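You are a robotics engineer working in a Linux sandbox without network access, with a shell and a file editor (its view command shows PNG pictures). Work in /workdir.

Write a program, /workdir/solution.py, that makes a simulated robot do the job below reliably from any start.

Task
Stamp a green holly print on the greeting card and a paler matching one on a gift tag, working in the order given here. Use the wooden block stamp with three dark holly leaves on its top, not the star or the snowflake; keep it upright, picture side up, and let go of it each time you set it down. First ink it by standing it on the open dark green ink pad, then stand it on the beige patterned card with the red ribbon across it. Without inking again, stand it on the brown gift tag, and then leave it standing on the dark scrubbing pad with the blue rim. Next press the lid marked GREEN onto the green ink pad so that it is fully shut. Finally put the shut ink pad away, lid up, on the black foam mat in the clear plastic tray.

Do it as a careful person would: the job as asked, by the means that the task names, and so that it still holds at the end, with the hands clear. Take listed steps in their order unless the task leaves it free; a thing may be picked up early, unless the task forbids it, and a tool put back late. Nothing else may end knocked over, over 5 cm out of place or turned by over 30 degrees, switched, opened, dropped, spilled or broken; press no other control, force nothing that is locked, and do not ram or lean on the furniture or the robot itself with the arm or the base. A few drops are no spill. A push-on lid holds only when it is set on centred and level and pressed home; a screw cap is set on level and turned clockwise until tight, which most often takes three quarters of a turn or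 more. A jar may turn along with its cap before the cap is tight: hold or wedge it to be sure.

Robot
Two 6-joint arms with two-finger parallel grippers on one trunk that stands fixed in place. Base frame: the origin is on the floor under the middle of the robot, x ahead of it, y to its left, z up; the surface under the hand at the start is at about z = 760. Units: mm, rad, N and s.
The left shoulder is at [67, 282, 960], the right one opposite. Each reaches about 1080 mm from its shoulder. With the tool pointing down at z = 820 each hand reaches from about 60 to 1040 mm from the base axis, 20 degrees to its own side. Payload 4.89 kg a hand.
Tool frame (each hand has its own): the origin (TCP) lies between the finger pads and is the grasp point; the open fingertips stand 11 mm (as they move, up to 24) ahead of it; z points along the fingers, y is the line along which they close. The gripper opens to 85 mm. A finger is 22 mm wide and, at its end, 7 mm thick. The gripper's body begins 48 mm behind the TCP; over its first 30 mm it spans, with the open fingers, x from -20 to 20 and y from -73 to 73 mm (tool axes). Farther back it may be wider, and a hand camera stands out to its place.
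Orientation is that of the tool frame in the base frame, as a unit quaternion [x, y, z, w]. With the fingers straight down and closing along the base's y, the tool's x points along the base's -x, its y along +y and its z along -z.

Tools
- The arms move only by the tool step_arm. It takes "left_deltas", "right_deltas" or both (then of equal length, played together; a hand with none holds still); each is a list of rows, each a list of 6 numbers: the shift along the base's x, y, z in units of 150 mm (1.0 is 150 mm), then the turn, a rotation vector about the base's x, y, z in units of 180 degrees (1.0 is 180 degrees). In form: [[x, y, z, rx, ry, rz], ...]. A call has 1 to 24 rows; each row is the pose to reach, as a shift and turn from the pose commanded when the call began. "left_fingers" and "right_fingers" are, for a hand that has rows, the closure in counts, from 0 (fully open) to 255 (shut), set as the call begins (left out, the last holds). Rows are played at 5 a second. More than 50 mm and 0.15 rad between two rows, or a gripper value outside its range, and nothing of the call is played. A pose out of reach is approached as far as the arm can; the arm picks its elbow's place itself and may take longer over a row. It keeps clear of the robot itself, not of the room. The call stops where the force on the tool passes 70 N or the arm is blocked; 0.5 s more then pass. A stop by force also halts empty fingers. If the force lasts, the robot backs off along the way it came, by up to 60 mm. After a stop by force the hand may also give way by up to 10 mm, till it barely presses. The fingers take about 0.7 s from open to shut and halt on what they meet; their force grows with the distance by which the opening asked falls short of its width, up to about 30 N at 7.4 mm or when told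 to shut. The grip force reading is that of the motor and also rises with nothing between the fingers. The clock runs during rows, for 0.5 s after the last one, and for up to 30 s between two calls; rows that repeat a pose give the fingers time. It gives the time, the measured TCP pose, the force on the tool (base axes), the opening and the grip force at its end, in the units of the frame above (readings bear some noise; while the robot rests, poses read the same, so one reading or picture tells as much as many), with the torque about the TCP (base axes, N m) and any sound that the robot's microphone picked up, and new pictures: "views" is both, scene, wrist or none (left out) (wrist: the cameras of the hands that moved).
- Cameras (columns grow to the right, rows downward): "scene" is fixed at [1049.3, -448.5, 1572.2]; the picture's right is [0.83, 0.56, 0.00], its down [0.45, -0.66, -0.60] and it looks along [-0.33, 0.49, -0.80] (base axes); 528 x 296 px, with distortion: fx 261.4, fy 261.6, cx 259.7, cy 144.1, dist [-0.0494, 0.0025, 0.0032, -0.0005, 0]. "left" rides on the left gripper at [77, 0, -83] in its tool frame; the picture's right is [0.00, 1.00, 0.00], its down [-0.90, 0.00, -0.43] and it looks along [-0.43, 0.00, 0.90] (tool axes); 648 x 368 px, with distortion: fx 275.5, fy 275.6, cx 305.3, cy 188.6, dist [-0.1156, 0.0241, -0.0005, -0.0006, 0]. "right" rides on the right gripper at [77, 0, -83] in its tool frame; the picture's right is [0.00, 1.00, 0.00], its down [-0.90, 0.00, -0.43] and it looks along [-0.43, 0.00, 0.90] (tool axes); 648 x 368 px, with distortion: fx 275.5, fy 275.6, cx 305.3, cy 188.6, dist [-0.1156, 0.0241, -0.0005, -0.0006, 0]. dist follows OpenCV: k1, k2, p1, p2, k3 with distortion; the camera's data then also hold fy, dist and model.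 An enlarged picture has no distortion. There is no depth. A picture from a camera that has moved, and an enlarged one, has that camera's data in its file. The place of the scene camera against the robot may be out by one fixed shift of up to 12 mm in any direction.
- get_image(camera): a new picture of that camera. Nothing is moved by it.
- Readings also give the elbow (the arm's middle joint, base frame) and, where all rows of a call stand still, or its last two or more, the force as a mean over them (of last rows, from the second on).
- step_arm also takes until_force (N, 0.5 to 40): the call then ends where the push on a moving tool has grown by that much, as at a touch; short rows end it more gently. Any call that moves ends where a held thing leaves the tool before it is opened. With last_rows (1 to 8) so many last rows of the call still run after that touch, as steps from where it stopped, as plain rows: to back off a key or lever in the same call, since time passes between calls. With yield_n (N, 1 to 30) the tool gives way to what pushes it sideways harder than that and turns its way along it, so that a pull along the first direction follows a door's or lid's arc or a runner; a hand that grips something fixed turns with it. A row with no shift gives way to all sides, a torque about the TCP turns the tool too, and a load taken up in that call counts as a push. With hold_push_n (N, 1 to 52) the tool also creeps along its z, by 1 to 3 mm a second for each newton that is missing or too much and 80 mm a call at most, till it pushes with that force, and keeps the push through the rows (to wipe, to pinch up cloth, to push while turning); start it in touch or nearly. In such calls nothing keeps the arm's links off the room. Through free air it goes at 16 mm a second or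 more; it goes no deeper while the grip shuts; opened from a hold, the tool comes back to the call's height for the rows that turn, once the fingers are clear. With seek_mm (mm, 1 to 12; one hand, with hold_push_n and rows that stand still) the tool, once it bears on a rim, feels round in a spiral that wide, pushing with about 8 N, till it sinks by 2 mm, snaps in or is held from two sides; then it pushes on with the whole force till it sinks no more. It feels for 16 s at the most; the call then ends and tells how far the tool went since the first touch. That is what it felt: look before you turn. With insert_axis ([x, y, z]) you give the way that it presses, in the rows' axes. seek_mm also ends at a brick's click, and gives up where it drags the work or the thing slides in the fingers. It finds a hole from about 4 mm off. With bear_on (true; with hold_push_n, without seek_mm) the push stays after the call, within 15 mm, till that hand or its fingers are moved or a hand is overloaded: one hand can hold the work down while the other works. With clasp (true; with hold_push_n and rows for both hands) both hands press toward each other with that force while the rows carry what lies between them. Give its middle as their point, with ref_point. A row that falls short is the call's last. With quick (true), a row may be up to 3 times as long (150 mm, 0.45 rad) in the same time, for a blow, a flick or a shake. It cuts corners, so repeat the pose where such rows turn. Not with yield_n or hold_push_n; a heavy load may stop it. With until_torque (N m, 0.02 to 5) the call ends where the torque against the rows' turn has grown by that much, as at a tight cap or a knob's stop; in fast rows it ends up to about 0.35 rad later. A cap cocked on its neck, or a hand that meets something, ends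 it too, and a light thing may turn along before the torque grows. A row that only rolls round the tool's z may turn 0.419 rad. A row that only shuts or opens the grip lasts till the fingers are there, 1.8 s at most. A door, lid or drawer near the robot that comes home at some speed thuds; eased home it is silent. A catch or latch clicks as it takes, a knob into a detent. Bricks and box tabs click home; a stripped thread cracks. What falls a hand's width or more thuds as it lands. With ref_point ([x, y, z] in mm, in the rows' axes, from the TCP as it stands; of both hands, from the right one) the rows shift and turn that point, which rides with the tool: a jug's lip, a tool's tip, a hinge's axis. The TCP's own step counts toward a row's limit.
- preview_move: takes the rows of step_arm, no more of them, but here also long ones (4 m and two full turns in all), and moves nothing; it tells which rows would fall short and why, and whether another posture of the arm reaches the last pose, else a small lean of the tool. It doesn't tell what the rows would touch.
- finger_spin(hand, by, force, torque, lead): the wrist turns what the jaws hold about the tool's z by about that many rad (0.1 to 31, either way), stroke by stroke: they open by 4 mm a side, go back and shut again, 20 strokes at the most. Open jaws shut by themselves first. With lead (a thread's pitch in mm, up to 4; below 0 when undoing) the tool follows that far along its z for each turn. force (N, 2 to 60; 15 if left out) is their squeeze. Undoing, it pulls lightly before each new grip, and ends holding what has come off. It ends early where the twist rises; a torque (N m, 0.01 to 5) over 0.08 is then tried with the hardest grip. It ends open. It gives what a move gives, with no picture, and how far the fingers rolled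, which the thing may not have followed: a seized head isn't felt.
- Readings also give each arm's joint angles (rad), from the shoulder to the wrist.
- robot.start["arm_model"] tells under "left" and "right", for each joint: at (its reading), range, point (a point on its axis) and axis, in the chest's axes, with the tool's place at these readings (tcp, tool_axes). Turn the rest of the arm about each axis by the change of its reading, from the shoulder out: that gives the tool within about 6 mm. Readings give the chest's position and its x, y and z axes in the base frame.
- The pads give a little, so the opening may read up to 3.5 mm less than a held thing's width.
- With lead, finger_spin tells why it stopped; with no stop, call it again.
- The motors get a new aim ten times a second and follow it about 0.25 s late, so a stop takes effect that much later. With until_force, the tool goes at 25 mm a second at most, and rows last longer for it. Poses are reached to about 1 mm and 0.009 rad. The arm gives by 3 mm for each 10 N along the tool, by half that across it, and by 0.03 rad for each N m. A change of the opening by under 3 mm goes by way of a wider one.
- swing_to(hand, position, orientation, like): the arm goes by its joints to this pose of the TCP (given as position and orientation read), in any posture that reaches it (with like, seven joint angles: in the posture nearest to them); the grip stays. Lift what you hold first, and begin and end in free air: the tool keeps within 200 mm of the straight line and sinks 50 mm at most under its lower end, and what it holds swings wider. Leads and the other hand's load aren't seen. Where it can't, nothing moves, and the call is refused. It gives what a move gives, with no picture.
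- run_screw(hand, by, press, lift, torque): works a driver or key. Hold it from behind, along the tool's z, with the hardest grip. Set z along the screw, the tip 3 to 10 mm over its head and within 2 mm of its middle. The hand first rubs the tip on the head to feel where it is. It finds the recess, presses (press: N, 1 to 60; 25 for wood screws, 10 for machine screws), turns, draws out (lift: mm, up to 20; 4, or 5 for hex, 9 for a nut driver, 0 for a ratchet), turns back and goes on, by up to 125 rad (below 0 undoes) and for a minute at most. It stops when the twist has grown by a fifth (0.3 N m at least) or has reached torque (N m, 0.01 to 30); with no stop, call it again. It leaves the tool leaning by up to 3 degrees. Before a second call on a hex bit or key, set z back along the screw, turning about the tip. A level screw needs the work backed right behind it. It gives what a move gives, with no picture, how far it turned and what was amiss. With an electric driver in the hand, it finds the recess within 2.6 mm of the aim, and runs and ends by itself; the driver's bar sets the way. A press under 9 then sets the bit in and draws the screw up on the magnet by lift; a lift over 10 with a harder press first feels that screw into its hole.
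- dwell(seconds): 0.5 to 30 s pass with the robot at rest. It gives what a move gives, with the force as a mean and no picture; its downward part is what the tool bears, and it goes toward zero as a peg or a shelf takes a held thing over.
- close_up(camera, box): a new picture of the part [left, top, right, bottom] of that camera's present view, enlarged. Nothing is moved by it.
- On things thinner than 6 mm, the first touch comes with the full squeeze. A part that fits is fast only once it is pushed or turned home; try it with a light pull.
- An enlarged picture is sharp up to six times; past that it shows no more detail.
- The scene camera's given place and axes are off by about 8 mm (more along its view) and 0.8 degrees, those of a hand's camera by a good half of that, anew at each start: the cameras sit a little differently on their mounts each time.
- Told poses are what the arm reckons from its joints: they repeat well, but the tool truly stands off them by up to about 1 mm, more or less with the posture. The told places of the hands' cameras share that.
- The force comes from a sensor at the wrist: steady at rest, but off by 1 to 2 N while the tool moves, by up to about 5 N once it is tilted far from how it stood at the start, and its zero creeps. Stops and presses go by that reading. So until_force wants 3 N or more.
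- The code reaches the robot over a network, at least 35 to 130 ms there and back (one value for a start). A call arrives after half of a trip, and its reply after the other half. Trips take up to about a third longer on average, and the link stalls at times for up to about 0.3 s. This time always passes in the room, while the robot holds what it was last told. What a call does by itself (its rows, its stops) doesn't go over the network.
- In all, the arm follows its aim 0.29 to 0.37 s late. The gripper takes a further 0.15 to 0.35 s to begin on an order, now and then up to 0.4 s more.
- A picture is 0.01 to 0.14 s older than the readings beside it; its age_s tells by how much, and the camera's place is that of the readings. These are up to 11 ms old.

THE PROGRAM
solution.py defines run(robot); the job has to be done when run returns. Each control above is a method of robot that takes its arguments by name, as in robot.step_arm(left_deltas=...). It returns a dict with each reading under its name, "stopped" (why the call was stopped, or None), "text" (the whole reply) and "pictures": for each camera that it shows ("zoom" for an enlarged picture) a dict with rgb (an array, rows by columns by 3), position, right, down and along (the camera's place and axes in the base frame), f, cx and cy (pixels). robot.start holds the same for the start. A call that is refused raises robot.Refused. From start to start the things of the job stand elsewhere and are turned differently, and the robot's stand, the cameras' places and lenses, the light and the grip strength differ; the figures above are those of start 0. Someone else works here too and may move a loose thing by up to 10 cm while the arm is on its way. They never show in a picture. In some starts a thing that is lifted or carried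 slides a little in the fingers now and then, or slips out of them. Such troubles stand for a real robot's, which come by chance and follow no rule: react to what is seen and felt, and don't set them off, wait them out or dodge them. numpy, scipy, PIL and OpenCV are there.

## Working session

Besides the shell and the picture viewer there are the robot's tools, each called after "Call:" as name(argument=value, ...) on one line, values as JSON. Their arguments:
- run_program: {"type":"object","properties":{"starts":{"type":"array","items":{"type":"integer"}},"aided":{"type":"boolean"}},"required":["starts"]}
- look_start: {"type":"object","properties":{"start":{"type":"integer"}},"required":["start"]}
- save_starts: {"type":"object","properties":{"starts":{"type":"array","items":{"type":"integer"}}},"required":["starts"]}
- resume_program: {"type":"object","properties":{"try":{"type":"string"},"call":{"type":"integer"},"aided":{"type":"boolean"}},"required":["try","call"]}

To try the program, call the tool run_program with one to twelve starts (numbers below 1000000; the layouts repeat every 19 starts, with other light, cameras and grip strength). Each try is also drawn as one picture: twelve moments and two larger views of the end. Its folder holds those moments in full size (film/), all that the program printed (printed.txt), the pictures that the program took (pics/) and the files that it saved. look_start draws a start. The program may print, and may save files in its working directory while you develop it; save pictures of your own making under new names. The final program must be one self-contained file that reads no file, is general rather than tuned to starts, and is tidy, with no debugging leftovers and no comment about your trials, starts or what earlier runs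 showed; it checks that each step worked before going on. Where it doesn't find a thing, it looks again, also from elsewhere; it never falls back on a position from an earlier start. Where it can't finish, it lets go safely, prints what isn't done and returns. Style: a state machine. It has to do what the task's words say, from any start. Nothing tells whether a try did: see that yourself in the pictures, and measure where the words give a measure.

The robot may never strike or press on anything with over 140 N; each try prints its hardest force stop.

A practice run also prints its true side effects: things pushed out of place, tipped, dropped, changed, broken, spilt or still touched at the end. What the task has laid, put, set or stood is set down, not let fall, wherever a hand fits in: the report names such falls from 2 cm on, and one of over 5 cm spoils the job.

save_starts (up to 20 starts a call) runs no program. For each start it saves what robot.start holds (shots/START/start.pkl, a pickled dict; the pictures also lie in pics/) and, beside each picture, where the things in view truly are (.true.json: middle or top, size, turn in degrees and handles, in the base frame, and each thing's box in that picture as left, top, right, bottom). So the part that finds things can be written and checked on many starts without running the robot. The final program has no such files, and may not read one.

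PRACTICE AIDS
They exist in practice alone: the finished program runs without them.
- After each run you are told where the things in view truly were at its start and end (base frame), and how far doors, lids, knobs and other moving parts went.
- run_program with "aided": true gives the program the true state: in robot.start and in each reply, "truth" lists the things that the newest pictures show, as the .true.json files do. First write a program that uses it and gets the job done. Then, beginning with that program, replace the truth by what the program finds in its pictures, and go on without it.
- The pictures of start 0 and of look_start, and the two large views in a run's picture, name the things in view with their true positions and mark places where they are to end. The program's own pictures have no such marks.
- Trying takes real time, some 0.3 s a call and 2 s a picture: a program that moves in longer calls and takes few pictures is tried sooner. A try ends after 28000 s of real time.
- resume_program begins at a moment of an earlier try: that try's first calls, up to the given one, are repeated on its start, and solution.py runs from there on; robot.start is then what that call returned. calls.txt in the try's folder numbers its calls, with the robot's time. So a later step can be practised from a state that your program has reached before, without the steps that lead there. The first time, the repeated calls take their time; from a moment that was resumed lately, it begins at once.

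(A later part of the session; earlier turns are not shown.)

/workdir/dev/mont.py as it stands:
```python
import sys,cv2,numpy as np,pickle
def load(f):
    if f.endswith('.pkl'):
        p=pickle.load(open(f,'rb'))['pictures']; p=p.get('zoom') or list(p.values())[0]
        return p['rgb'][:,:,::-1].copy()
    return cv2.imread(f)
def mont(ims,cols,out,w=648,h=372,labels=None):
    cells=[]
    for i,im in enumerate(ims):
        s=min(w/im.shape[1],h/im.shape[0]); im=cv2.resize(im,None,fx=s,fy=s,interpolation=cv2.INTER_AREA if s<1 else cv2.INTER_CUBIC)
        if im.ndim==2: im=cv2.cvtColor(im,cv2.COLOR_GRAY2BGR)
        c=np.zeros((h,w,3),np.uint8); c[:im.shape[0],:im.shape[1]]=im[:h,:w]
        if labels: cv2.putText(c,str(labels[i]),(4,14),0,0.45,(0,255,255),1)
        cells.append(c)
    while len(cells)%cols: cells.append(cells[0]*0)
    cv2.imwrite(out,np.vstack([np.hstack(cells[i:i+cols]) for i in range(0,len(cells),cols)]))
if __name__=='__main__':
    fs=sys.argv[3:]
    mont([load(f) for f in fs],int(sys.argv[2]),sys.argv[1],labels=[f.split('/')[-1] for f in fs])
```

Call:
run_program(starts=[110,111,112,113,114,115,116,117,118,123,125,126], aided=true)

```text
start 110: the program ran to its end; ended at 333 s after 335 calls; force stops 0; side effects: none; picture: runs/048_start110/film.png
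truly, at the start (base frame, mm): holly stamp middle [519.0, 220.0, 772.0], turned -112.0 degrees; green ink pad middle [879.0, 214.0, 768.0], turned 0.0 degrees; acetate card front middle [845.0, -82.0, 761.0], turned -137.0 degrees; kraft gift tag middle [608.0, -99.0, 760.0], turned -26.0 degrees; stamp scrubbing pad middle [559.0, 61.0, 767.0], turned 179.0 degrees; black foam stamping mat middle [805.0, -285.0, 770.0], turned -103.0 degrees; cream gift tag middle [535.0, -140.0, 760.0], turned 7.0 degrees; stamping platform lid middle [680.0, 390.0, 780.0], turned to -0.2 degrees (shut 0.0, open 115.0); embossing machine crank middle [725.0, 556.0, 906.0], turned to 0.0 degrees (shut 0.0, open 360.0); greeting cling stamp middle [675.0, 390.0, 775.0], turned -90.0 degrees; felt ink blender middle [532.0, 350.0, 793.0], turned -90.0 degrees; stamping platform middle [680.0, 390.0, 772.0], turned -90.0 degrees; scalloped stamp block middle [380.0, -150.0, 772.0], turned -90.0 degrees; square stamp block middle [640.0, 165.0, 766.0], turned -99.0 degrees; pearl sticker sheet middle [699.0, -158.0, 760.0], turned -100.0 degrees; white card blank middle [553.0, -385.0, 760.0], turned 1.0 degrees
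truly, at the end (base frame, mm): holly stamp middle [559.0, 61.0, 787.0], turned -2.0 degrees; green ink pad middle [805.0, -285.0, 784.0], turned -13.0 degrees; acetate card front middle [845.0, -82.0, 761.0], turned -137.0 degrees; kraft gift tag middle [608.0, -100.0, 760.0], turned -26.0 degrees; stamp scrubbing pad middle [559.0, 61.0, 767.0], turned 179.0 degrees; black foam stamping mat middle [805.0, -285.0, 770.0], turned -103.0 degrees; green ink pad lid middle [805.0, -285.0, 789.0], turned -13.0 degrees; clear plastic tray middle [820.0, -288.0, 775.0], turned -104.0 degrees; red pearl sticker middle [716.0, -183.0, 762.0], turned -90.0 degrees; red pearl sticker middle [718.0, -173.0, 762.0], turned -90.0 degrees; red pearl sticker middle [721.0, -162.0, 762.0], turned -90.0 degrees; red pearl sticker middle [722.0, -152.0, 762.0], turned -90.0 degrees; red pearl sticker middle [724.0, -141.0, 762.0], turned -90.0 degrees; pearl sticker sheet middle [699.0, -158.0, 760.0], turned -100.0 degrees; seal press lever middle [852.0, -505.0, 830.0], turned to 24.0 degrees (shut 24.0, open 0.0); red pearl sticker middle [726.0, -130.0, 762.0], turned -90.0 degrees
truly, parts that move: stamping platform lid turns from 0 (shut) to 115 (open) degrees: -0.2 at the start, -0.2 to -0.2 on the way, -0.2 at the end; embossing machine crank turns from 0 (shut) to 360 (open) degrees: 0 at the start, 0 to 0 on the way, 0 at the end; stamp cleaner pump slides from 0 (shut) to 6 (open) mm: -0 at the start, -0 to -0 on the way, -0 at the end; seal press lever turns from 24 (shut) to 0 (open) degrees: 24 at the start, 24 to 24 on the way, 24 at the end

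start 111: the program ran to its end; ended at 378 s after 375 calls; force stops 0; side effects: none; picture: runs/048_start111/film.png
truly, at the start (base frame, mm): holly stamp middle [693.0, 244.0, 772.0], turned 142.0 degrees; green ink pad middle [931.0, 194.0, 768.0], turned 71.0 degrees; acetate card front middle [895.0, -82.0, 761.0], turned -137.0 degrees; kraft gift tag middle [708.0, 12.0, 760.0], turned -104.0 degrees; stamp scrubbing pad middle [561.0, 4.0, 767.0], turned 29.0 degrees; black foam stamping mat middle [855.0, -285.0, 770.0], turned -103.0 degrees; white card blank middle [603.0, -385.0, 760.0], turned 1.0 degrees; felt ink blender middle [582.0, 350.0, 793.0], turned -90.0 degrees; cream gift tag middle [585.0, -140.0, 760.0], turned 7.0 degrees; pearl sticker sheet middle [749.0, -158.0, 760.0], turned -100.0 degrees; square stamp block middle [690.0, 165.0, 766.0], turned -99.0 degrees; gem sticker sheet middle [735.0, -88.0, 760.0], turned -72.0 degrees; star stamp middle [450.0, 250.0, 772.0], turned -90.0 degrees; stamping platform lid middle [730.0, 390.0, 780.0], turned to -0.2 degrees (shut 0.0, open 115.0); greeting cling stamp middle [725.0, 390.0, 775.0], turned -90.0 degrees; gold border sticker middle [753.0, -84.0, 761.0], turned -72.0 degrees
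truly, at the end (base frame, mm): holly stamp middle [561.0, 5.0, 787.0], turned 29.0 degrees; green ink pad middle [853.0, -285.0, 784.0], turned -14.0 degrees; acetate card front middle [895.0, -81.0, 761.0], turned -137.0 degrees; kraft gift tag middle [708.0, 12.0, 760.0], turned -104.0 degrees; stamp scrubbing pad middle [561.0, 4.0, 767.0], turned 29.0 degrees; black foam stamping mat middle [855.0, -285.0, 770.0], turned -103.0 degrees; green ink pad lid middle [853.0, -285.0, 789.0], turned -14.0 degrees; clear plastic tray middle [870.0, -288.0, 775.0], turned -104.0 degrees; red pearl sticker middle [768.0, -172.0, 762.0], turned -90.0 degrees; red pearl sticker middle [771.0, -162.0, 762.0], turned -90.0 degrees; red pearl sticker middle [773.0, -151.0, 762.0], turned -90.0 degrees; red pearl sticker middle [774.0, -140.0, 762.0], turned -90.0 degrees; pearl sticker sheet middle [750.0, -158.0, 760.0], turned -100.0 degrees; seal press lever middle [902.0, -505.0, 830.0], turned to 24.0 degrees (shut 24.0, open 0.0); red pearl sticker middle [776.0, -130.0, 762.0], turned -90.0 degrees; silver gem sticker middle [755.0, -113.0, 761.0], turned -90.0 degrees
truly, parts that move: stamping platform lid turns from 0 (shut) to 115 (open) degrees: -0.2 at the start, -0.2 to -0.2 on the way, -0.2 at the end; stamp cleaner pump slides from 0 (shut) to 6 (open) mm: -0 at the start, -0 to -0 on the way, -0 at the end; embossing machine crank turns from 0 (shut) to 360 (open) degrees: 0 at the start, 0 to 0 on the way, 0 at the end; seal press lever turns from 24 (shut) to 0 (open) degrees: 24 at the start, 24 to 24 on the way, 24 at the end
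Setback: the lid came down on the rim of the ink pad
Setback: the lid came down on the rim of the ink pad

start 112: the program ran to its end; ended at 349 s after 345 calls; force stops 0; side effects: none; picture: runs/048_start112/film.png
truly, at the start (base frame, mm): holly stamp middle [644.0, 259.0, 772.0], turned 112.0 degrees; green ink pad middle [911.0, 186.0, 768.0], turned 78.0 degrees; acetate card front middle [895.0, -82.0, 761.0], turned -137.0 degrees; kraft gift tag middle [729.0, 39.0, 760.0], turned -87.0 degrees; stamp scrubbing pad middle [616.0, -16.0, 767.0], turned -91.0 degrees; black foam stamping mat middle [855.0, -285.0, 770.0], turned -103.0 degrees; embossing machine crank middle [775.0, 556.0, 906.0], turned to 0.0 degrees (shut 0.0, open 360.0); stamping platform lid middle [730.0, 390.0, 780.0], turned to -0.2 degrees (shut 0.0, open 115.0); greeting cling stamp middle [725.0, 390.0, 775.0], turned -90.0 degrees; stamping platform middle [730.0, 390.0, 772.0], turned -90.0 degrees; felt ink blender middle [582.0, 350.0, 793.0], turned -90.0 degrees; eraser middle [580.0, 440.0, 766.0], turned -70.0 degrees; cream gift tag middle [585.0, -140.0, 760.0], turned 7.0 degrees; pearl sticker sheet middle [749.0, -158.0, 760.0], turned -100.0 degrees; gem sticker sheet middle [735.0, -88.0, 760.0], turned -72.0 degrees; gold border sticker middle [753.0, -84.0, 761.0], turned -72.0 degrees
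truly, at the end (base frame, mm): holly stamp middle [615.0, -16.0, 787.0], turned 179.0 degrees; green ink pad middle [854.0, -285.0, 784.0], turned 167.0 degrees; acetate card front middle [895.0, -82.0, 761.0], turned -137.0 degrees; kraft gift tag middle [729.0, 40.0, 760.0], turned -87.0 degrees; stamp scrubbing pad middle [616.0, -16.0, 767.0], turned -91.0 degrees; black foam stamping mat middle [855.0, -285.0, 770.0], turned -103.0 degrees; green ink pad lid middle [854.0, -285.0, 789.0], turned -13.0 degrees; clear plastic tray middle [870.0, -288.0, 775.0], turned -104.0 degrees; red pearl sticker middle [766.0, -183.0, 762.0], turned -90.0 degrees; red pearl sticker middle [768.0, -173.0, 762.0], turned -90.0 degrees; red pearl sticker middle [771.0, -162.0, 762.0], turned -90.0 degrees; red pearl sticker middle [772.0, -151.0, 762.0], turned -90.0 degrees; red pearl sticker middle [774.0, -141.0, 762.0], turned -90.0 degrees; pearl sticker sheet middle [749.0, -158.0, 760.0], turned -100.0 degrees; seal press lever middle [902.0, -505.0, 830.0], turned to 24.0 degrees (shut 24.0, open 0.0); red pearl sticker middle [776.0, -130.0, 762.0], turned -90.0 degrees
truly, parts that move: embossing machine crank turns from 0 (shut) to 360 (open) degrees: 0 at the start, 0 to 0 on the way, 0 at the end; stamping platform lid turns from 0 (shut) to 115 (open) degrees: -0.2 at the start, -0.2 to -0.2 on the way, -0.2 at the end; stamp cleaner pump slides from 0 (shut) to 6 (open) mm: -0 at the start, -0 to -0 on the way, -0 at the end; seal press lever turns from 24 (shut) to 0 (open) degrees: 24 at the start, 24 to 24 on the way, 24 at the end

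start 113: the program ran to its end; ended at 387 s after 389 calls; force stops 0; side effects: none; picture: runs/048_start113/film.png
truly, at the start (base frame, mm): holly stamp middle [652.0, 319.0, 772.0], turned 130.0 degrees; green ink pad middle [870.0, 220.0, 768.0], turned -90.0 degrees; acetate card front middle [845.0, -32.0, 761.0], turned -137.0 degrees; kraft gift tag middle [597.0, 15.0, 760.0], turned 121.0 degrees; stamp scrubbing pad middle [515.0, 144.0, 767.0], turned -14.0 degrees; black foam stamping mat middle [805.0, -235.0, 770.0], turned -103.0 degrees; white card blank middle [553.0, -335.0, 760.0], turned 1.0 degrees; pearl sticker sheet middle [699.0, -108.0, 760.0], turned -100.0 degrees; clear plastic tray middle [820.0, -238.0, 775.0], turned -104.0 degrees; square stamp block middle [640.0, 215.0, 766.0], turned -99.0 degrees; cream gift tag middle [535.0, -90.0, 760.0], turned 7.0 degrees; stamping platform lid middle [680.0, 440.0, 780.0], turned to -0.2 degrees (shut 0.0, open 115.0); greeting cling stamp middle [675.0, 440.0, 775.0], turned -90.0 degrees; green ink pad lid middle [750.0, 210.0, 766.0], turned -90.0 degrees; felt ink blender middle [532.0, 400.0, 793.0], turned -90.0 degrees; black fine liner middle [643.0, -448.0, 766.0], turned -177.0 degrees
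truly, at the end (base frame, mm): holly stamp middle [515.0, 144.0, 787.0], turned 166.0 degrees; green ink pad middle [803.0, -234.0, 784.0], turned -13.0 degrees; acetate card front middle [845.0, -31.0, 761.0], turned -137.0 degrees; kraft gift tag middle [597.0, 15.0, 760.0], turned 121.0 degrees; stamp scrubbing pad middle [515.0, 144.0, 767.0], turned -14.0 degrees; black foam stamping mat middle [805.0, -235.0, 770.0], turned -103.0 degrees; green ink pad lid middle [803.0, -234.0, 789.0], turned -14.0 degrees; clear plastic tray middle [820.0, -238.0, 775.0], turned -104.0 degrees; red pearl sticker middle [717.0, -133.0, 762.0], turned -90.0 degrees; red pearl sticker middle [718.0, -122.0, 762.0], turned -90.0 degrees; red pearl sticker middle [721.0, -112.0, 762.0], turned -90.0 degrees; red pearl sticker middle [722.0, -101.0, 762.0], turned -90.0 degrees; red pearl sticker middle [724.0, -90.0, 762.0], turned -90.0 degrees; pearl sticker sheet middle [699.0, -108.0, 760.0], turned -100.0 degrees; seal press lever middle [852.0, -455.0, 830.0], turned to 24.0 degrees (shut 24.0, open 0.0); red pearl sticker middle [726.0, -80.0, 762.0], turned -90.0 degrees
truly, parts that move: stamping platform lid turns from 0 (shut) to 115 (open) degrees: -0.2 at the start, -0.2 to -0.2 on the way, -0.2 at the end; stamp cleaner pump slides from 0 (shut) to 6 (open) mm: -0 at the start, -0 to -0 on the way, -0 at the end; seal press lever turns from 24 (shut) to 0 (open) degrees: 24 at the start, 24 to 24 on the way, 24 at the end
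Setback: the holly stamp is no longer where it was
Setback: the lid came down on the rim of the ink pad
Setback: the lid came down on the rim of the ink pad

start 114: the program ran to its end; ended at 364 s after 368 calls; force stops 0; side effects: none; picture: runs/048_start114/film.png
truly, at the start (base frame, mm): holly stamp middle [638.0, 332.0, 772.0], turned -83.0 degrees; green ink pad middle [955.0, 214.0, 768.0], turned -90.0 degrees; acetate card front middle [945.0, -32.0, 761.0], turned -137.0 degrees; kraft gift tag middle [755.0, 89.0, 760.0], turned -88.0 degrees; stamp scrubbing pad middle [651.0, 35.0, 767.0], turned 100.0 degrees; black foam stamping mat middle [905.0, -235.0, 770.0], turned -103.0 degrees; felt ink blender middle [632.0, 400.0, 793.0], turned -90.0 degrees; stamping platform lid middle [780.0, 440.0, 780.0], turned to -0.2 degrees (shut 0.0, open 115.0); greeting cling stamp middle [775.0, 440.0, 775.0], turned -90.0 degrees; square stamp block middle [740.0, 215.0, 766.0], turned -99.0 degrees; stamping platform middle [780.0, 440.0, 772.0], turned -90.0 degrees; eraser middle [630.0, 490.0, 766.0], turned -70.0 degrees; star stamp middle [500.0, 300.0, 772.0], turned -90.0 degrees; snowflake stamp middle [500.0, 400.0, 772.0], turned -90.0 degrees; green ink pad lid middle [850.0, 210.0, 766.0], turned -90.0 degrees; scalloped stamp block middle [480.0, -100.0, 772.0], turned -90.0 degrees
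truly, at the end (base frame, mm): holly stamp middle [650.0, 34.0, 787.0], turned 10.0 degrees; green ink pad middle [904.0, -234.0, 784.0], turned -14.0 degrees; acetate card front middle [945.0, -31.0, 761.0], turned -137.0 degrees; kraft gift tag middle [755.0, 88.0, 760.0], turned -87.0 degrees; stamp scrubbing pad middle [651.0, 35.0, 767.0], turned 100.0 degrees; black foam stamping mat middle [905.0, -235.0, 770.0], turned -103.0 degrees; green ink pad lid middle [904.0, -234.0, 789.0], turned -13.0 degrees; clear plastic tray middle [920.0, -238.0, 775.0], turned -104.0 degrees; red pearl sticker middle [817.0, -133.0, 762.0], turned -90.0 degrees; red pearl sticker middle [818.0, -122.0, 762.0], turned -90.0 degrees; red pearl sticker middle [821.0, -112.0, 762.0], turned -90.0 degrees; red pearl sticker middle [823.0, -101.0, 762.0], turned -90.0 degrees; red pearl sticker middle [824.0, -90.0, 762.0], turned -90.0 degrees; pearl sticker sheet middle [800.0, -108.0, 760.0], turned -100.0 degrees; seal press lever middle [952.0, -455.0, 830.0], turned to 24.0 degrees (shut 24.0, open 0.0); red pearl sticker middle [826.0, -80.0, 762.0], turned -90.0 degrees
truly, parts that move: stamping platform lid turns from 0 (shut) to 115 (open) degrees: -0.2 at the start, -0.2 to -0.2 on the way, -0.2 at the end; heat tool switch slides from 0 (shut) to 8 (open) mm: 0 at the start, 0 to 0 on the way, 0 at the end; stamp cleaner pump slides from 0 (shut) to 6 (open) mm: -0 at the start, -0 to -0 on the way, -0 at the end; seal press lever turns from 24 (shut) to 0 (open) degrees: 24 at the start, 24 to 24 on the way, 24 at the end

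start 115: the program ran to its end; ended at 341 s after 351 calls; force stops 0; side effects: none; picture: runs/048_start115/film.png
truly, at the start (base frame, mm): holly stamp middle [572.0, 113.0, 772.0], turned 93.0 degrees; green ink pad middle [936.0, 176.0, 768.0], turned 40.0 degrees; acetate card front middle [895.0, -82.0, 761.0], turned -137.0 degrees; kraft gift tag middle [732.0, -10.0, 760.0], turned 77.0 degrees; stamp scrubbing pad middle [562.0, 11.0, 767.0], turned -178.0 degrees; black foam stamping mat middle [855.0, -285.0, 770.0], turned -103.0 degrees; white card blank middle [603.0, -385.0, 760.0], turned 1.0 degrees; pearl sticker sheet middle [749.0, -158.0, 760.0], turned -100.0 degrees; cream gift tag middle [585.0, -140.0, 760.0], turned 7.0 degrees; black fine liner middle [693.0, -498.0, 766.0], turned -177.0 degrees; clear plastic tray middle [870.0, -288.0, 775.0], turned -104.0 degrees; red fine liner middle [730.0, -503.0, 766.0], turned -175.0 degrees; gem sticker sheet middle [735.0, -88.0, 760.0], turned -72.0 degrees; felt ink blender middle [582.0, 350.0, 793.0], turned -90.0 degrees; gold border sticker middle [753.0, -84.0, 761.0], turned -72.0 degrees; square stamp block middle [690.0, 165.0, 766.0], turned -99.0 degrees
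truly, at the end (base frame, mm): holly stamp middle [562.0, 11.0, 787.0], turned -179.0 degrees; green ink pad middle [854.0, -285.0, 784.0], turned -14.0 degrees; acetate card front middle [895.0, -81.0, 761.0], turned -137.0 degrees; kraft gift tag middle [732.0, -9.0, 760.0], turned 78.0 degrees; stamp scrubbing pad middle [562.0, 11.0, 767.0], turned -178.0 degrees; black foam stamping mat middle [855.0, -285.0, 770.0], turned -103.0 degrees; green ink pad lid middle [854.0, -285.0, 789.0], turned -14.0 degrees; clear plastic tray middle [870.0, -288.0, 775.0], turned -104.0 degrees; red pearl sticker middle [767.0, -183.0, 762.0], turned -90.0 degrees; red pearl sticker middle [768.0, -172.0, 762.0], turned -90.0 degrees; red pearl sticker middle [771.0, -162.0, 762.0], turned -90.0 degrees; red pearl sticker middle [773.0, -151.0, 762.0], turned -90.0 degrees; red pearl sticker middle [774.0, -140.0, 762.0], turned -90.0 degrees; pearl sticker sheet middle [750.0, -158.0, 760.0], turned -100.0 degrees; seal press lever middle [902.0, -505.0, 830.0], turned to 24.0 degrees (shut 24.0, open 0.0); red pearl sticker middle [776.0, -130.0, 762.0], turned -90.0 degrees
truly, parts that move: stamping platform lid turns from 0 (shut) to 115 (open) degrees: -0.2 at the start, -0.2 to -0.2 on the way, -0.2 at the end; embossing machine crank turns from 0 (shut) to 360 (open) degrees: 0 at the start, 0 to 0 on the way, 0 at the end; stamp cleaner pump slides from 0 (shut) to 6 (open) mm: -0 at the start, -0 to -0 on the way, -0 at the end; seal press lever turns from 24 (shut) to 0 (open) degrees: 24 at the start, 24 to 24 on the way, 24 at the end

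start 116: the program ran to its end; ended at 421 s after 391 calls; force stops 0; side effects: holly stamp tipped; scrubber was pushed out of place; picture: runs/048_start116/film.png
truly, at the start (base frame, mm): holly stamp middle [742.0, 306.0, 772.0], turned 120.0 degrees; green ink pad middle [897.0, 201.0, 768.0], turned 89.0 degrees; acetate card front middle [845.0, -32.0, 761.0], turned -137.0 degrees; kraft gift tag middle [516.0, 201.0, 760.0], turned -82.0 degrees; stamp scrubbing pad middle [594.0, 92.0, 767.0], turned 8.0 degrees; black foam stamping mat middle [805.0, -235.0, 770.0], turned -103.0 degrees; stamping platform lid middle [680.0, 440.0, 780.0], turned to -0.2 degrees (shut 0.0, open 115.0); greeting cling stamp middle [675.0, 440.0, 775.0], turned -90.0 degrees; felt ink blender middle [532.0, 400.0, 793.0], turned -90.0 degrees; stamping platform middle [680.0, 440.0, 772.0], turned -90.0 degrees; embossing machine crank middle [725.0, 606.0, 906.0], turned to 0.0 degrees (shut 0.0, open 360.0); cream gift tag middle [535.0, -90.0, 760.0], turned 7.0 degrees; eraser middle [530.0, 490.0, 766.0], turned -70.0 degrees; gem sticker sheet middle [685.0, -38.0, 760.0], turned -72.0 degrees; pearl sticker sheet middle [699.0, -108.0, 760.0], turned -100.0 degrees; scalloped stamp block middle [380.0, -100.0, 772.0], turned -90.0 degrees
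truly, at the end (base frame, mm): holly stamp middle [538.0, 154.0, 781.0], turned 116.0 degrees; green ink pad middle [897.0, 200.0, 768.0], turned 89.0 degrees; acetate card front middle [845.0, -31.0, 761.0], turned -137.0 degrees; kraft gift tag middle [517.0, 201.0, 760.0], turned -82.0 degrees; stamp scrubbing pad middle [543.0, 29.0, 767.0], turned 9.0 degrees; black foam stamping mat middle [805.0, -235.0, 770.0], turned -103.0 degrees; square stamp block middle [640.0, 215.0, 766.0], turned -99.0 degrees; star stamp middle [400.0, 300.0, 772.0], turned -90.0 degrees; green ink pad lid middle [750.0, 210.0, 766.0], turned -90.0 degrees; felt ink blender middle [532.0, 400.0, 793.0], turned -90.0 degrees; white card blank middle [553.0, -335.0, 760.0], turned 1.0 degrees; gem sticker sheet middle [685.0, -38.0, 760.0], turned -72.0 degrees; gold border sticker middle [703.0, -34.0, 761.0], turned -72.0 degrees; cream gift tag middle [535.0, -90.0, 760.0], turned 7.0 degrees; white foam tape roll middle [350.0, -500.0, 766.0], turned -90.0 degrees; heat tool switch middle [535.0, -619.0, 811.0], slid to 0.0 (shut 0.0, open 8.0)
truly, parts that move: stamping platform lid turns from 0 (shut) to 115 (open) degrees: -0.2 at the start, -0.2 to -0.2 on the way, -0.2 at the end; embossing machine crank turns from 0 (shut) to 360 (open) degrees: 0 at the start, 0 to 0 on the way, 0 at the end; heat tool switch slides from 0 (shut) to 8 (open) mm: 0 at the start, 0 to 0 on the way, 0 at the end
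Setback: the holly stamp slipped out of the fingers
Setback: the holly stamp is no longer where it was
Setback: the holly stamp is no longer where it was
Setback: the holly stamp is no longer where it was
Setback: the holly stamp is no longer where it was
Setback: the holly stamp is no longer where it was
Setback: the holly stamp is no longer where it was
Setback: the holly stamp is no longer where it was
Not done: stand the stamp on the scrubbing pad
Not done: press the lid onto the ink pad
Not done: bring the shut ink pad within reach of both hands
Not done: put the ink pad on the foam mat

start 117: the program ran to its end; ended at 335 s after 349 calls; force stops 0; side effects: none; picture: runs/048_start117/film.png
truly, at the start (base frame, mm): holly stamp middle [731.0, 241.0, 772.0], turned 7.0 degrees; green ink pad middle [913.0, 200.0, 768.0], turned -13.0 degrees; acetate card front middle [895.0, -82.0, 761.0], turned -137.0 degrees; kraft gift tag middle [725.0, 49.0, 760.0], turned 134.0 degrees; stamp scrubbing pad middle [561.0, 22.0, 767.0], turned -172.0 degrees; black foam stamping mat middle [855.0, -285.0, 770.0], turned -103.0 degrees; felt ink blender middle [582.0, 350.0, 793.0], turned -90.0 degrees; stamping platform lid middle [730.0, 390.0, 780.0], turned to -0.2 degrees (shut 0.0, open 115.0); greeting cling stamp middle [725.0, 390.0, 775.0], turned -90.0 degrees; eraser middle [580.0, 440.0, 766.0], turned -70.0 degrees; cream gift tag middle [585.0, -140.0, 760.0], turned 7.0 degrees; stamping platform middle [730.0, 390.0, 772.0], turned -90.0 degrees; scalloped stamp block middle [430.0, -150.0, 772.0], turned -90.0 degrees; embossing machine crank middle [775.0, 556.0, 906.0], turned to 0.0 degrees (shut 0.0, open 360.0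); snowflake stamp middle [450.0, 350.0, 772.0], turned -90.0 degrees; star stamp middle [450.0, 250.0, 772.0], turned -90.0 degrees
truly, at the end (base frame, mm): holly stamp middle [560.0, 23.0, 787.0], turned 7.0 degrees; green ink pad middle [853.0, -285.0, 784.0], turned -14.0 degrees; acetate card front middle [895.0, -81.0, 761.0], turned -137.0 degrees; kraft gift tag middle [725.0, 49.0, 760.0], turned 134.0 degrees; stamp scrubbing pad middle [561.0, 22.0, 767.0], turned -172.0 degrees; black foam stamping mat middle [855.0, -285.0, 770.0], turned -103.0 degrees; green ink pad lid middle [853.0, -285.0, 789.0], turned -14.0 degrees; clear plastic tray middle [870.0, -288.0, 775.0], turned -104.0 degrees; red pearl sticker middle [767.0, -183.0, 762.0], turned -90.0 degrees; red pearl sticker middle [768.0, -172.0, 762.0], turned -90.0 degrees; red pearl sticker middle [771.0, -162.0, 762.0], turned -90.0 degrees; red pearl sticker middle [773.0, -151.0, 762.0], turned -90.0 degrees; red pearl sticker middle [774.0, -140.0, 762.0], turned -90.0 degrees; pearl sticker sheet middle [750.0, -158.0, 760.0], turned -100.0 degrees; seal press lever middle [902.0, -505.0, 830.0], turned to 24.0 degrees (shut 24.0, open 0.0); red pearl sticker middle [776.0, -130.0, 762.0], turned -90.0 degrees
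truly, parts that move: stamping platform lid turns from 0 (shut) to 115 (open) degrees: -0.2 at the start, -0.2 to -0.2 on the way, -0.2 at the end; embossing machine crank turns from 0 (shut) to 360 (open) degrees: 0 at the start, 0 to 0 on the way, 0 at the end; stamp cleaner pump slides from 0 (shut) to 6 (open) mm: -0 at the start, -0 to -0 on the way, -0 at the end; seal press lever turns from 24 (shut) to 0 (open) degrees: 24 at the start, 24 to 24 on the way, 24 at the end

start 118: the program ran to its end; ended at 338 s after 339 calls; force stops 0; side effects: none; picture: runs/048_start118/film.png
truly, at the start (base frame, mm): holly stamp middle [838.0, 318.0, 772.0], turned 0.0 degrees; green ink pad middle [920.0, 220.0, 768.0], turned -90.0 degrees; acetate card front middle [895.0, -31.0, 761.0], turned -137.0 degrees; kraft gift tag middle [636.0, 120.0, 760.0], turned -103.0 degrees; stamp scrubbing pad middle [563.0, 7.0, 767.0], turned 179.0 degrees; black foam stamping mat middle [855.0, -235.0, 770.0], turned -103.0 degrees; cream gift tag middle [585.0, -90.0, 760.0], turned 7.0 degrees; felt ink blender middle [582.0, 400.0, 793.0], turned -90.0 degrees; scalloped stamp block middle [430.0, -100.0, 772.0], turned -90.0 degrees; stamping platform lid middle [730.0, 440.0, 780.0], turned to -0.2 degrees (shut 0.0, open 115.0); greeting cling stamp middle [725.0, 440.0, 775.0], turned -90.0 degrees; white card blank middle [603.0, -335.0, 760.0], turned 1.0 degrees; stamping platform middle [730.0, 440.0, 772.0], turned -90.0 degrees; eraser middle [580.0, 490.0, 766.0], turned -70.0 degrees; square stamp block middle [690.0, 215.0, 766.0], turned -99.0 degrees; star stamp middle [450.0, 300.0, 772.0], turned -90.0 degrees
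truly, at the end (base frame, mm): holly stamp middle [563.0, 8.0, 787.0], turned 89.0 degrees; green ink pad middle [852.0, -235.0, 784.0], turned -14.0 degrees; acetate card front middle [895.0, -31.0, 761.0], turned -137.0 degrees; kraft gift tag middle [636.0, 120.0, 760.0], turned -104.0 degrees; stamp scrubbing pad middle [563.0, 7.0, 767.0], turned 179.0 degrees; black foam stamping mat middle [855.0, -235.0, 770.0], turned -103.0 degrees; green ink pad lid middle [852.0, -235.0, 789.0], turned -14.0 degrees; clear plastic tray middle [870.0, -238.0, 775.0], turned -104.0 degrees; red pearl sticker middle [767.0, -133.0, 762.0], turned -90.0 degrees; red pearl sticker middle [769.0, -122.0, 762.0], turned -90.0 degrees; red pearl sticker middle [771.0, -112.0, 762.0], turned -90.0 degrees; red pearl sticker middle [773.0, -101.0, 762.0], turned -90.0 degrees; red pearl sticker middle [774.0, -90.0, 762.0], turned -90.0 degrees; pearl sticker sheet middle [750.0, -107.0, 760.0], turned -100.0 degrees; seal press lever middle [902.0, -455.0, 830.0], turned to 24.0 degrees (shut 24.0, open 0.0); red pearl sticker middle [776.0, -80.0, 762.0], turned -90.0 degrees
truly, parts that move: stamping platform lid turns from 0 (shut) to 115 (open) degrees: -0.2 at the start, -0.2 to -0.2 on the way, -0.2 at the end; embossing machine crank turns from 0 (shut) to 360 (open) degrees: 0 at the start, 0 to 0 on the way, 0 at the end; stamp cleaner pump slides from 0 (shut) to 6 (open) mm: -0 at the start, -0 to -0 on the way, -0 at the end; heat tool switch slides from 0 (shut) to 8 (open) mm: 0 at the start, 0 to 0 on the way, 0 at the end; seal press lever turns from 24 (shut) to 0 (open) degrees: 24 at the start, 24 to 24 on the way, 24 at the end

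start 123: the program ran to its end; ended at 366 s after 375 calls; force stops 0; side effects: none; picture: runs/048_start123/film.png
truly, at the start (base frame, mm): holly stamp middle [755.0, 46.0, 772.0], turned 28.0 degrees; green ink pad middle [915.0, 160.0, 768.0], turned 161.0 degrees; acetate card front middle [895.0, -82.0, 761.0], turned -137.0 degrees; kraft gift tag middle [658.0, -166.0, 760.0], turned -10.0 degrees; stamp scrubbing pad middle [644.0, 28.0, 767.0], turned 90.0 degrees; black foam stamping mat middle [855.0, -285.0, 770.0], turned -103.0 degrees; star stamp middle [450.0, 250.0, 772.0], turned -90.0 degrees; felt ink blender middle [582.0, 350.0, 793.0], turned -90.0 degrees; square stamp block middle [690.0, 165.0, 766.0], turned -99.0 degrees; scalloped stamp block middle [430.0, -150.0, 772.0], turned -90.0 degrees; snowflake stamp middle [450.0, 350.0, 772.0], turned -90.0 degrees; cream gift tag middle [585.0, -140.0, 760.0], turned 7.0 degrees; white card blank middle [603.0, -385.0, 760.0], turned 1.0 degrees; eraser middle [580.0, 440.0, 766.0], turned -70.0 degrees; green ink pad lid middle [800.0, 160.0, 766.0], turned -90.0 degrees; stamping platform lid middle [730.0, 390.0, 780.0], turned to -0.2 degrees (shut 0.0, open 115.0)
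truly, at the end (base frame, mm): holly stamp middle [644.0, 28.0, 787.0], turned -1.0 degrees; green ink pad middle [855.0, -284.0, 784.0], turned 167.0 degrees; acetate card front middle [895.0, -82.0, 761.0], turned -137.0 degrees; kraft gift tag middle [658.0, -167.0, 760.0], turned -10.0 degrees; stamp scrubbing pad middle [644.0, 28.0, 767.0], turned 90.0 degrees; black foam stamping mat middle [855.0, -285.0, 770.0], turned -103.0 degrees; green ink pad lid middle [855.0, -284.0, 789.0], turned -13.0 degrees; clear plastic tray middle [870.0, -288.0, 775.0], turned -104.0 degrees; red pearl sticker middle [766.0, -183.0, 762.0], turned -90.0 degrees; red pearl sticker middle [768.0, -173.0, 762.0], turned -90.0 degrees; red pearl sticker middle [771.0, -162.0, 762.0], turned -90.0 degrees; red pearl sticker middle [772.0, -152.0, 762.0], turned -90.0 degrees; red pearl sticker middle [774.0, -141.0, 762.0], turned -90.0 degrees; pearl sticker sheet middle [749.0, -158.0, 760.0], turned -100.0 degrees; seal press lever middle [902.0, -505.0, 830.0], turned to 24.0 degrees (shut 24.0, open 0.0); red pearl sticker middle [776.0, -130.0, 762.0], turned -90.0 degrees
truly, parts that move: stamping platform lid turns from 0 (shut) to 115 (open) degrees: -0.2 at the start, -0.2 to -0.2 on the way, -0.2 at the end; stamp cleaner pump slides from 0 (shut) to 6 (open) mm: -0 at the start, -0 to -0 on the way, -0 at the end; heat tool switch slides from 0 (shut) to 8 (open) mm: 0 at the start, 0 to 0 on the way, 0 at the end; embossing machine crank turns from 0 (shut) to 360 (open) degrees: 0 at the start, 0 to 0 on the way, 0 at the end; seal press lever turns from 24 (shut) to 0 (open) degrees: 24 at the start, 24 to 24 on the way, 24 at the end
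Setback: the holly stamp is no longer where it was

start 125: the program ran to its end; ended at 366 s after 357 calls; force stops 0; side effects: none; picture: runs/048_start125/film.png
truly, at the start (base frame, mm): holly stamp middle [511.0, 170.0, 772.0], turned 163.0 degrees; green ink pad middle [863.0, 157.0, 768.0], turned -132.0 degrees; acetate card front middle [845.0, -82.0, 761.0], turned -137.0 degrees; kraft gift tag middle [674.0, 8.0, 760.0], turned -145.0 degrees; stamp scrubbing pad middle [539.0, 41.0, 767.0], turned 178.0 degrees; black foam stamping mat middle [805.0, -285.0, 770.0], turned -103.0 degrees; stamping platform lid middle [680.0, 390.0, 780.0], turned to -0.2 degrees (shut 0.0, open 115.0); greeting cling stamp middle [675.0, 390.0, 775.0], turned -90.0 degrees; felt ink blender middle [532.0, 350.0, 793.0], turned -90.0 degrees; stamping platform middle [680.0, 390.0, 772.0], turned -90.0 degrees; embossing machine crank middle [725.0, 556.0, 906.0], turned to 0.0 degrees (shut 0.0, open 360.0); square stamp block middle [640.0, 165.0, 766.0], turned -99.0 degrees; green ink pad lid middle [750.0, 160.0, 766.0], turned -90.0 degrees; eraser middle [530.0, 440.0, 766.0], turned -70.0 degrees; pearl sticker sheet middle [699.0, -158.0, 760.0], turned -100.0 degrees; cream gift tag middle [535.0, -140.0, 760.0], turned 7.0 degrees
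truly, at the end (base frame, mm): holly stamp middle [538.0, 41.0, 787.0], turned -93.0 degrees; green ink pad middle [803.0, -285.0, 784.0], turned 166.0 degrees; acetate card front middle [845.0, -82.0, 761.0], turned -137.0 degrees; kraft gift tag middle [675.0, 8.0, 760.0], turned -145.0 degrees; stamp scrubbing pad middle [539.0, 41.0, 767.0], turned 178.0 degrees; black foam stamping mat middle [805.0, -285.0, 770.0], turned -103.0 degrees; green ink pad lid middle [803.0, -285.0, 789.0], turned -13.0 degrees; clear plastic tray middle [820.0, -288.0, 775.0], turned -104.0 degrees; red pearl sticker middle [716.0, -183.0, 762.0], turned -90.0 degrees; red pearl sticker middle [718.0, -172.0, 762.0], turned -90.0 degrees; red pearl sticker middle [721.0, -162.0, 762.0], turned -90.0 degrees; red pearl sticker middle [722.0, -151.0, 762.0], turned -90.0 degrees; red pearl sticker middle [724.0, -140.0, 762.0], turned -90.0 degrees; pearl sticker sheet middle [699.0, -158.0, 760.0], turned -100.0 degrees; seal press lever middle [852.0, -505.0, 830.0], turned to 24.0 degrees (shut 24.0, open 0.0); red pearl sticker middle [726.0, -130.0, 762.0], turned -90.0 degrees
truly, parts that move: stamping platform lid turns from 0 (shut) to 115 (open) degrees: -0.2 at the start, -0.2 to -0.2 on the way, -0.2 at the end; embossing machine crank turns from 0 (shut) to 360 (open) degrees: 0 at the start, 0 to 0 on the way, 0 at the end; stamp cleaner pump slides from 0 (shut) to 6 (open) mm: -0 at the start, -0 to -0 on the way, -0 at the end; seal press lever turns from 24 (shut) to 0 (open) degrees: 24 at the start, 24 to 24 on the way, 24 at the end
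Setback: the shut ink pad slipped out of the fingers

start 126: the program ran to its end; ended at 333 s after 335 calls; force stops 0; side effects: none; picture: runs/048_start126/film.png
truly, at the start (base frame, mm): holly stamp middle [732.0, 248.0, 772.0], turned -100.0 degrees; green ink pad middle [870.0, 170.0, 768.0], turned -90.0 degrees; acetate card front middle [845.0, -82.0, 761.0], turned -137.0 degrees; kraft gift tag middle [670.0, 30.0, 760.0], turned 0.0 degrees; stamp scrubbing pad middle [583.0, -6.0, 767.0], turned -96.0 degrees; black foam stamping mat middle [805.0, -285.0, 770.0], turned -103.0 degrees; felt ink blender middle [532.0, 350.0, 793.0], turned -90.0 degrees; stamping platform lid middle [680.0, 390.0, 780.0], turned to -0.2 degrees (shut 0.0, open 115.0); pearl sticker sheet middle [699.0, -158.0, 760.0], turned -100.0 degrees; greeting cling stamp middle [675.0, 390.0, 775.0], turned -90.0 degrees; embossing machine crank middle [725.0, 556.0, 906.0], turned to 0.0 degrees (shut 0.0, open 360.0); stamping platform middle [680.0, 390.0, 772.0], turned -90.0 degrees; gem sticker sheet middle [685.0, -88.0, 760.0], turned -72.0 degrees; gold border sticker middle [703.0, -84.0, 761.0], turned -72.0 degrees; clear plastic tray middle [820.0, -288.0, 775.0], turned -104.0 degrees; eraser middle [530.0, 440.0, 766.0], turned -70.0 degrees
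truly, at the end (base frame, mm): holly stamp middle [583.0, -7.0, 787.0], turned -6.0 degrees; green ink pad middle [805.0, -285.0, 784.0], turned -14.0 degrees; acetate card front middle [845.0, -82.0, 761.0], turned -137.0 degrees; kraft gift tag middle [670.0, 29.0, 760.0], turned 0.0 degrees; stamp scrubbing pad middle [583.0, -6.0, 767.0], turned -96.0 degrees; black foam stamping mat middle [805.0, -285.0, 770.0], turned -103.0 degrees; green ink pad lid middle [805.0, -285.0, 789.0], turned -14.0 degrees; clear plastic tray middle [820.0, -288.0, 775.0], turned -104.0 degrees; red pearl sticker middle [716.0, -183.0, 762.0], turned -90.0 degrees; red pearl sticker middle [718.0, -173.0, 762.0], turned -90.0 degrees; red pearl sticker middle [721.0, -162.0, 762.0], turned -90.0 degrees; red pearl sticker middle [724.0, -141.0, 762.0], turned -90.0 degrees; pearl sticker sheet middle [699.0, -158.0, 760.0], turned -100.0 degrees; seal press lever middle [852.0, -505.0, 830.0], turned to 24.0 degrees (shut 24.0, open 0.0); red pearl sticker middle [726.0, -130.0, 762.0], turned -90.0 degrees; felt ink blender middle [532.0, 350.0, 793.0], turned -90.0 degrees
truly, parts that move: stamping platform lid turns from 0 (shut) to 115 (open) degrees: -0.2 at the start, -0.2 to -0.2 on the way, -0.2 at the end; embossing machine crank turns from 0 (shut) to 360 (open) degrees: 0 at the start, 0 to 0 on the way, 0 at the end; stamp cleaner pump slides from 0 (shut) to 6 (open) mm: -0 at the start, -0 to -0 on the way, -0 at the end; seal press lever turns from 24 (shut) to 0 (open) degrees: 24 at the start, 24 to 24 on the way, 24 at the end
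```

```bash
cd /workdir; python3 dev/sum.py 048
```

```text
048_start110 bear 10 11 12 9 12 | print [48, 22] | touch ['1.40 err [0.21 0.23]'] snap ["{'snap'} 0.10"] [] | lean 0,0,0,0,0,0,0, room ['77'] tips 0.2 7.2 7.9
    low 115:still card 0.39;
048_start111 bear 10 11 11 10 12 | print [41, 21] | touch ['3.80 err [-0.90 0.84]', '3.80 err [-0.90 0.74]', '1.60 err [-0.99 0.54]'] snap ["{'snap'} 0.29"] [] | lean 0,12,12,0,0,0,0, room ['81'] tips 0.2 7.2 7.6
    242 !! Setback: the lid came down on the rim of the ink pad
    258 !! Setback: the lid came down on the rim of the ink pad
048_start112 bear 12 12 11 9 13 | print [46, 22] | touch ['1.50 err [0.28 -0.47]'] snap ["{'snap'} 0.20"] [] | lean 0,12,12,0,0,0,0, room ['81'] tips 0.5 7.2 7.8
048_start113 bear 11 11 11 9 13 | print [38, 23] | touch ['3.40 err [0.14 1.10]', '3.80 err [-0.14 0.37]', '1.80 err [-0.07 0.05]'] snap ["{'snap'} -0.60"] [] | lean 0,0,0,0,0,0,0,0, room ['82'] tips 0.4 7.9 8.3
    low 37:still holly sta -0.17; 135:still card 0.33;
    err 37:still holly sta 73.3 16.85 0.1;
    37 !! Setback: the holly stamp is no longer where it was
    254 !! Setback: the lid came down on the rim of the ink pad
    271 !! Setback: the lid came down on the rim of the ink pad
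048_start114 bear 11 12 11 10 12 | print [50, 19] | touch ['1.18 err [0.04 -0.94]'] snap ["{'snap'} 0.09"] [] | lean 6,18,12,0,18,12,0, room ['80'] tips 0.0 7.2 7.7
    slides [('67', '0.33 -1.41 0.59', '0.97')]
048_start115 bear 11 11 10 9 14 | print [42, 22] | touch ['1.49 err [-1.29 -0.49]'] snap ["{'snap'} 0.30"] [] | lean 0,12,12,0,12,0,0, room ['80'] tips 0.1 7.4 8.1
048_start116 bear 11 11 11 10 12 | print [47, 18] | touch [] snap [] [] | lean 0,0,0,0,0,0,0,0,0,0,0, room [] tips 
    low 116:still card 0.38; 212:still holly sta -0.07; 241:still holly sta -0.12; 270:still holly sta -0.09; 299:still holly sta -0.09; 328:still holly sta -0.09; 357:still holly sta -0.09; 386:still holly sta -0.10;
    err 203:spot holly sta 6.43 3.38 -4.6; 212:still holly sta 7.80 8.54 9.3; 232:spot holly sta 6.10 3.36 -4.5; 241:still holly sta 7.89 8.67 8.3; 261:spot holly sta 6.80 3.47 -4.8; 270:still holly sta 7.80 6.20 0.8; 290:spot holly sta 6.00 3.38 -4.4; 299:still holly sta 8.26 8.75 9.1; 319:spot holly sta 6.85 3.73 -4.9; 328:still holly sta 6.82 6.48 1.0; 348:spot holly sta 6.71 3.57 -4.8; 357:still holly sta 7.93 8.62 8.8; 377:spot holly sta 6.60 3.52 -4.6; 386:still holly sta 8.04 8.65 9.3;
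    182 !! Setback: the holly stamp slipped out of the fingers
    190   not seen holly stamp
    193   not seen holly stamp
    196   not seen holly stamp
    198   not seen holly stamp
    200   not seen holly stamp
    206   not seen holly stamp
    212 !! Setback: the holly stamp is no longer where it was
    219   not seen holly stamp
    222   not seen holly stamp
    225   not seen holly stamp
    227   not seen holly stamp
    229   not seen holly stamp
    235   not seen holly stamp
    241 !! Setback: the holly stamp is no longer where it was
    248   not seen holly stamp
    251   not seen holly stamp
    254   not seen holly stamp
    256   not seen holly stamp
    258   not seen holly stamp
    264   not seen holly stamp
    270 !! Setback: the holly stamp is no longer where it was
    277   not seen holly stamp
    280   not seen holly stamp
    283   not seen holly stamp
    285   not seen holly stamp
    287   not seen holly stamp
    293   not seen holly stamp
    299 !! Setback: the holly stamp is no longer where it was
    306   not seen holly stamp
    309   not seen holly stamp
    312   not seen holly stamp
    314   not seen holly stamp
    316   not seen holly stamp
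    322   not seen holly stamp
    328 !! Setback: the holly stamp is no longer where it was
    335   not seen holly stamp
    338   not seen holly stamp
    341   not seen holly stamp
    343   not seen holly stamp
    345   not seen holly stamp
    351   not seen holly stamp
    357 !! Setback: the holly stamp is no longer where it was
    364   not seen holly stamp
    367   not seen holly stamp
    370   not seen holly stamp
    372   not seen holly stamp
    374   not seen holly stamp
    380   not seen holly stamp
    386 !! Setback: the holly stamp is no longer where it was
    391 !! Not done: stand the stamp on the scrubbing pad
    391 !! Not done: press the lid onto the ink pad
    391 !! Not done: bring the shut ink pad within reach of both hands
    391 !! Not done: put the ink pad on the foam mat
048_start117 bear 10 11 11 10 13 | print [44, 24] | touch ['1.40 err [-0.71 0.82]'] snap ["{'snap'} 0.10"] [] | lean 0,12,12,0,6,0,0, room ['81'] tips 0.5 7.6 8.1
048_start118 bear 11 11 12 11 12 | print [54, 17] | touch ['1.40 err [0.79 0.59]'] snap ["{'snap'} 0.10"] [] | lean 0,6,6,0,0,0,0, room ['80'] tips 0.4 7.5 7.9
048_start123 bear 11 11 11 9 13 | print [42, 24] | touch ['1.30 err [0.08 0.13]'] snap ["{'snap'} 0.10"] [] | lean 0,0,12,12,0,6,0,0, room ['81'] tips 0.2 7.4 7.7
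    low 37:still holly sta -0.14;
    err 37:still holly sta 28.2 34.2 -2.5;
    37 !! Setback: the holly stamp is no longer where it was
    106   not seen gift tag
048_start125 bear 11 12 10 9 12 | print [52, 25] | touch ['1.40 err [0.48 0.48]'] snap ["{'snap'} -0.00"] [] | lean 0,0,0,0,0,0,0,0, room ['80'] tips 0.6 7.7 8.1 7.8
    low 115:still card 0.39;
    318 !! Setback: the shut ink pad slipped out of the fingers
048_start126 bear 10 10 11 9 12 | print [59, 17] | touch ['1.40 err [0.16 -0.53]'] snap ["{'snap'} 0.40"] [] | lean 0,0,0,0,0,0,0, room ['80'] tips 0.1 7.4 7.8
    low 116:still card 0.40;
```

```bash
cd /workdir; awk '$1>=160 && $1<=213' runs/048_start116/log.txt | grep -v "azimuth" | cut -c1-170; python3 dev/rp.py 048_start116 3 190 193 202 203
```

```text
161     . l 8 [530.6 195.3 885.4] [0.60 -0.50 0.20] 85.10 
163   spot holly stamp [516.7 201.3 784.4] 97.01 q 0.91 shown 1.00 dz -1.49 tilt 0.00 err [-0.31 0.33] 0.0
163 pick stand the stamp on the scrubbing pad
165 stand the stamp on the scrubbing pad lean 0 yaws -82.99 7.70
166     . l 1 [530.7 195.3 885.4] [0.70 0.00 0.00] 53.10 
167     . l 10 [516.9 201.4 818.2] [0.50 0.00 0.10] 53.10 
169   still holly stamp [0.29 -0.15 -0.01] q 0.94 shown 1.00 tilt 0.00 err [-0.02 0.18] -0.0
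170     . l 13 [516.6 201.7 789.0] [0.40 -0.30 0.30] 53.10 
170   straddle 6.50
171     . l 1 [516.6 201.7 789.0] [0.40 0.00 0.10] 39.90 
173   hold holly stamp q 0.82 vs centred [-0.08 0.45 -0.22] err [0.11 0.11] 0.1
174     . l 2 [516.6 201.5 794.4] [0.60 -0.10 0.10] 39.90 
175     . l 1 [516.6 200.7 794.3] [0.50 -0.10 -0.10] 39.90 
176   slide [0.09 -0.03 0.15] like 0.99 err [0.04 0.23 -0.27] tilt 0.3 true 0
176 carry stand the stamp on the scrubbing pad t=182.8
177     . l 6 [519.9 176.8 826.4] [0.00 0.50 -0.20] 39.90 
178   slide [0.13 -0.08 0.11] like 0.99 err [0.34 0.36 -0.12] tilt 0.3 true 0
180   print stamp the gift tag 18.47
182     . l 14 [577.2 109.4 827.4] [0.60 -0.30 0.30] 0.00 stopped in row 12 (left hand): the held thing left the tool; the commanded pose is now the
182 !! Setback: the holly stamp slipped out of the fingers
182 recover stand the stamp on the scrubbing pad
184     . l 1 [577.9 109.5 826.9] [0.70 -0.50 -0.20] 53.50 
185     . l 3 [578.1 109.7 852.0] [0.50 -0.10 -0.30] 53.50 
185 begin stand the stamp on the scrubbing pad
185 prepare stand the stamp on the scrubbing pad
186     . l 1 [578.1 109.7 852.0] [0.70 0.00 0.00] 85.10 
189     . l 7 [561.7 135.5 884.8] [0.70 -0.30 -0.20] 85.10 
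190   not seen holly stamp
192     . l 8 [631.8 268.6 954.7] [0.40 -0.20 -0.30] 85.10 
193    lean? holly stamp 0.21 0.21 4.05
193   not seen holly stamp
195     . l 11 [490.9 3.40 954.4] [0.70 0.10 0.00] 85.10 
196   not seen holly stamp
197     . l 9 [519.9 200.2 1019.9] [0.40 -0.60 -0.20] 85.10 
198    lean? holly stamp 0.26 0.26 25.66
198   not seen holly stamp
199     . l 9 [599.8 19.70 989.8] [0.60 0.20 0.30] 85.10 
200   not seen holly stamp
201     . l 10 [759.8 130.1 959.5] [0.50 -0.60 0.00] 85.10 
202    lean? holly stamp 0.68 0.74 8.34
203    lean? holly stamp 0.81 0.86 7.52
203   spot holly stamp [544.4 157.4 781.8] 111.38 q 0.86 shown 1.00 dz 0.00 tilt 7.52 err [6.43 3.38] -4.6
205     . l 10 [557.3 150.4 884.8] [0.80 -0.10 -0.10] 85.10 
206   not seen holly stamp
206 pick stand the stamp on the scrubbing pad
208 stand the stamp on the scrubbing pad lean 0 yaws -68.62 7.70
209     . l 1 [557.4 150.4 884.8] [1.00 -0.10 0.20] 53.10 
210     . l 8 [546.9 153.0 815.1] [0.80 -0.10 0.40] 53.10 
212   still holly stamp [1.36 5.16 13.99] q -0.07 shown 1.00 tilt 2.56 err [7.80 8.54] 9.3
212 !! Setback: the holly stamp is no longer where it was
212 recover stand the stamp on the scrubbing pad
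```

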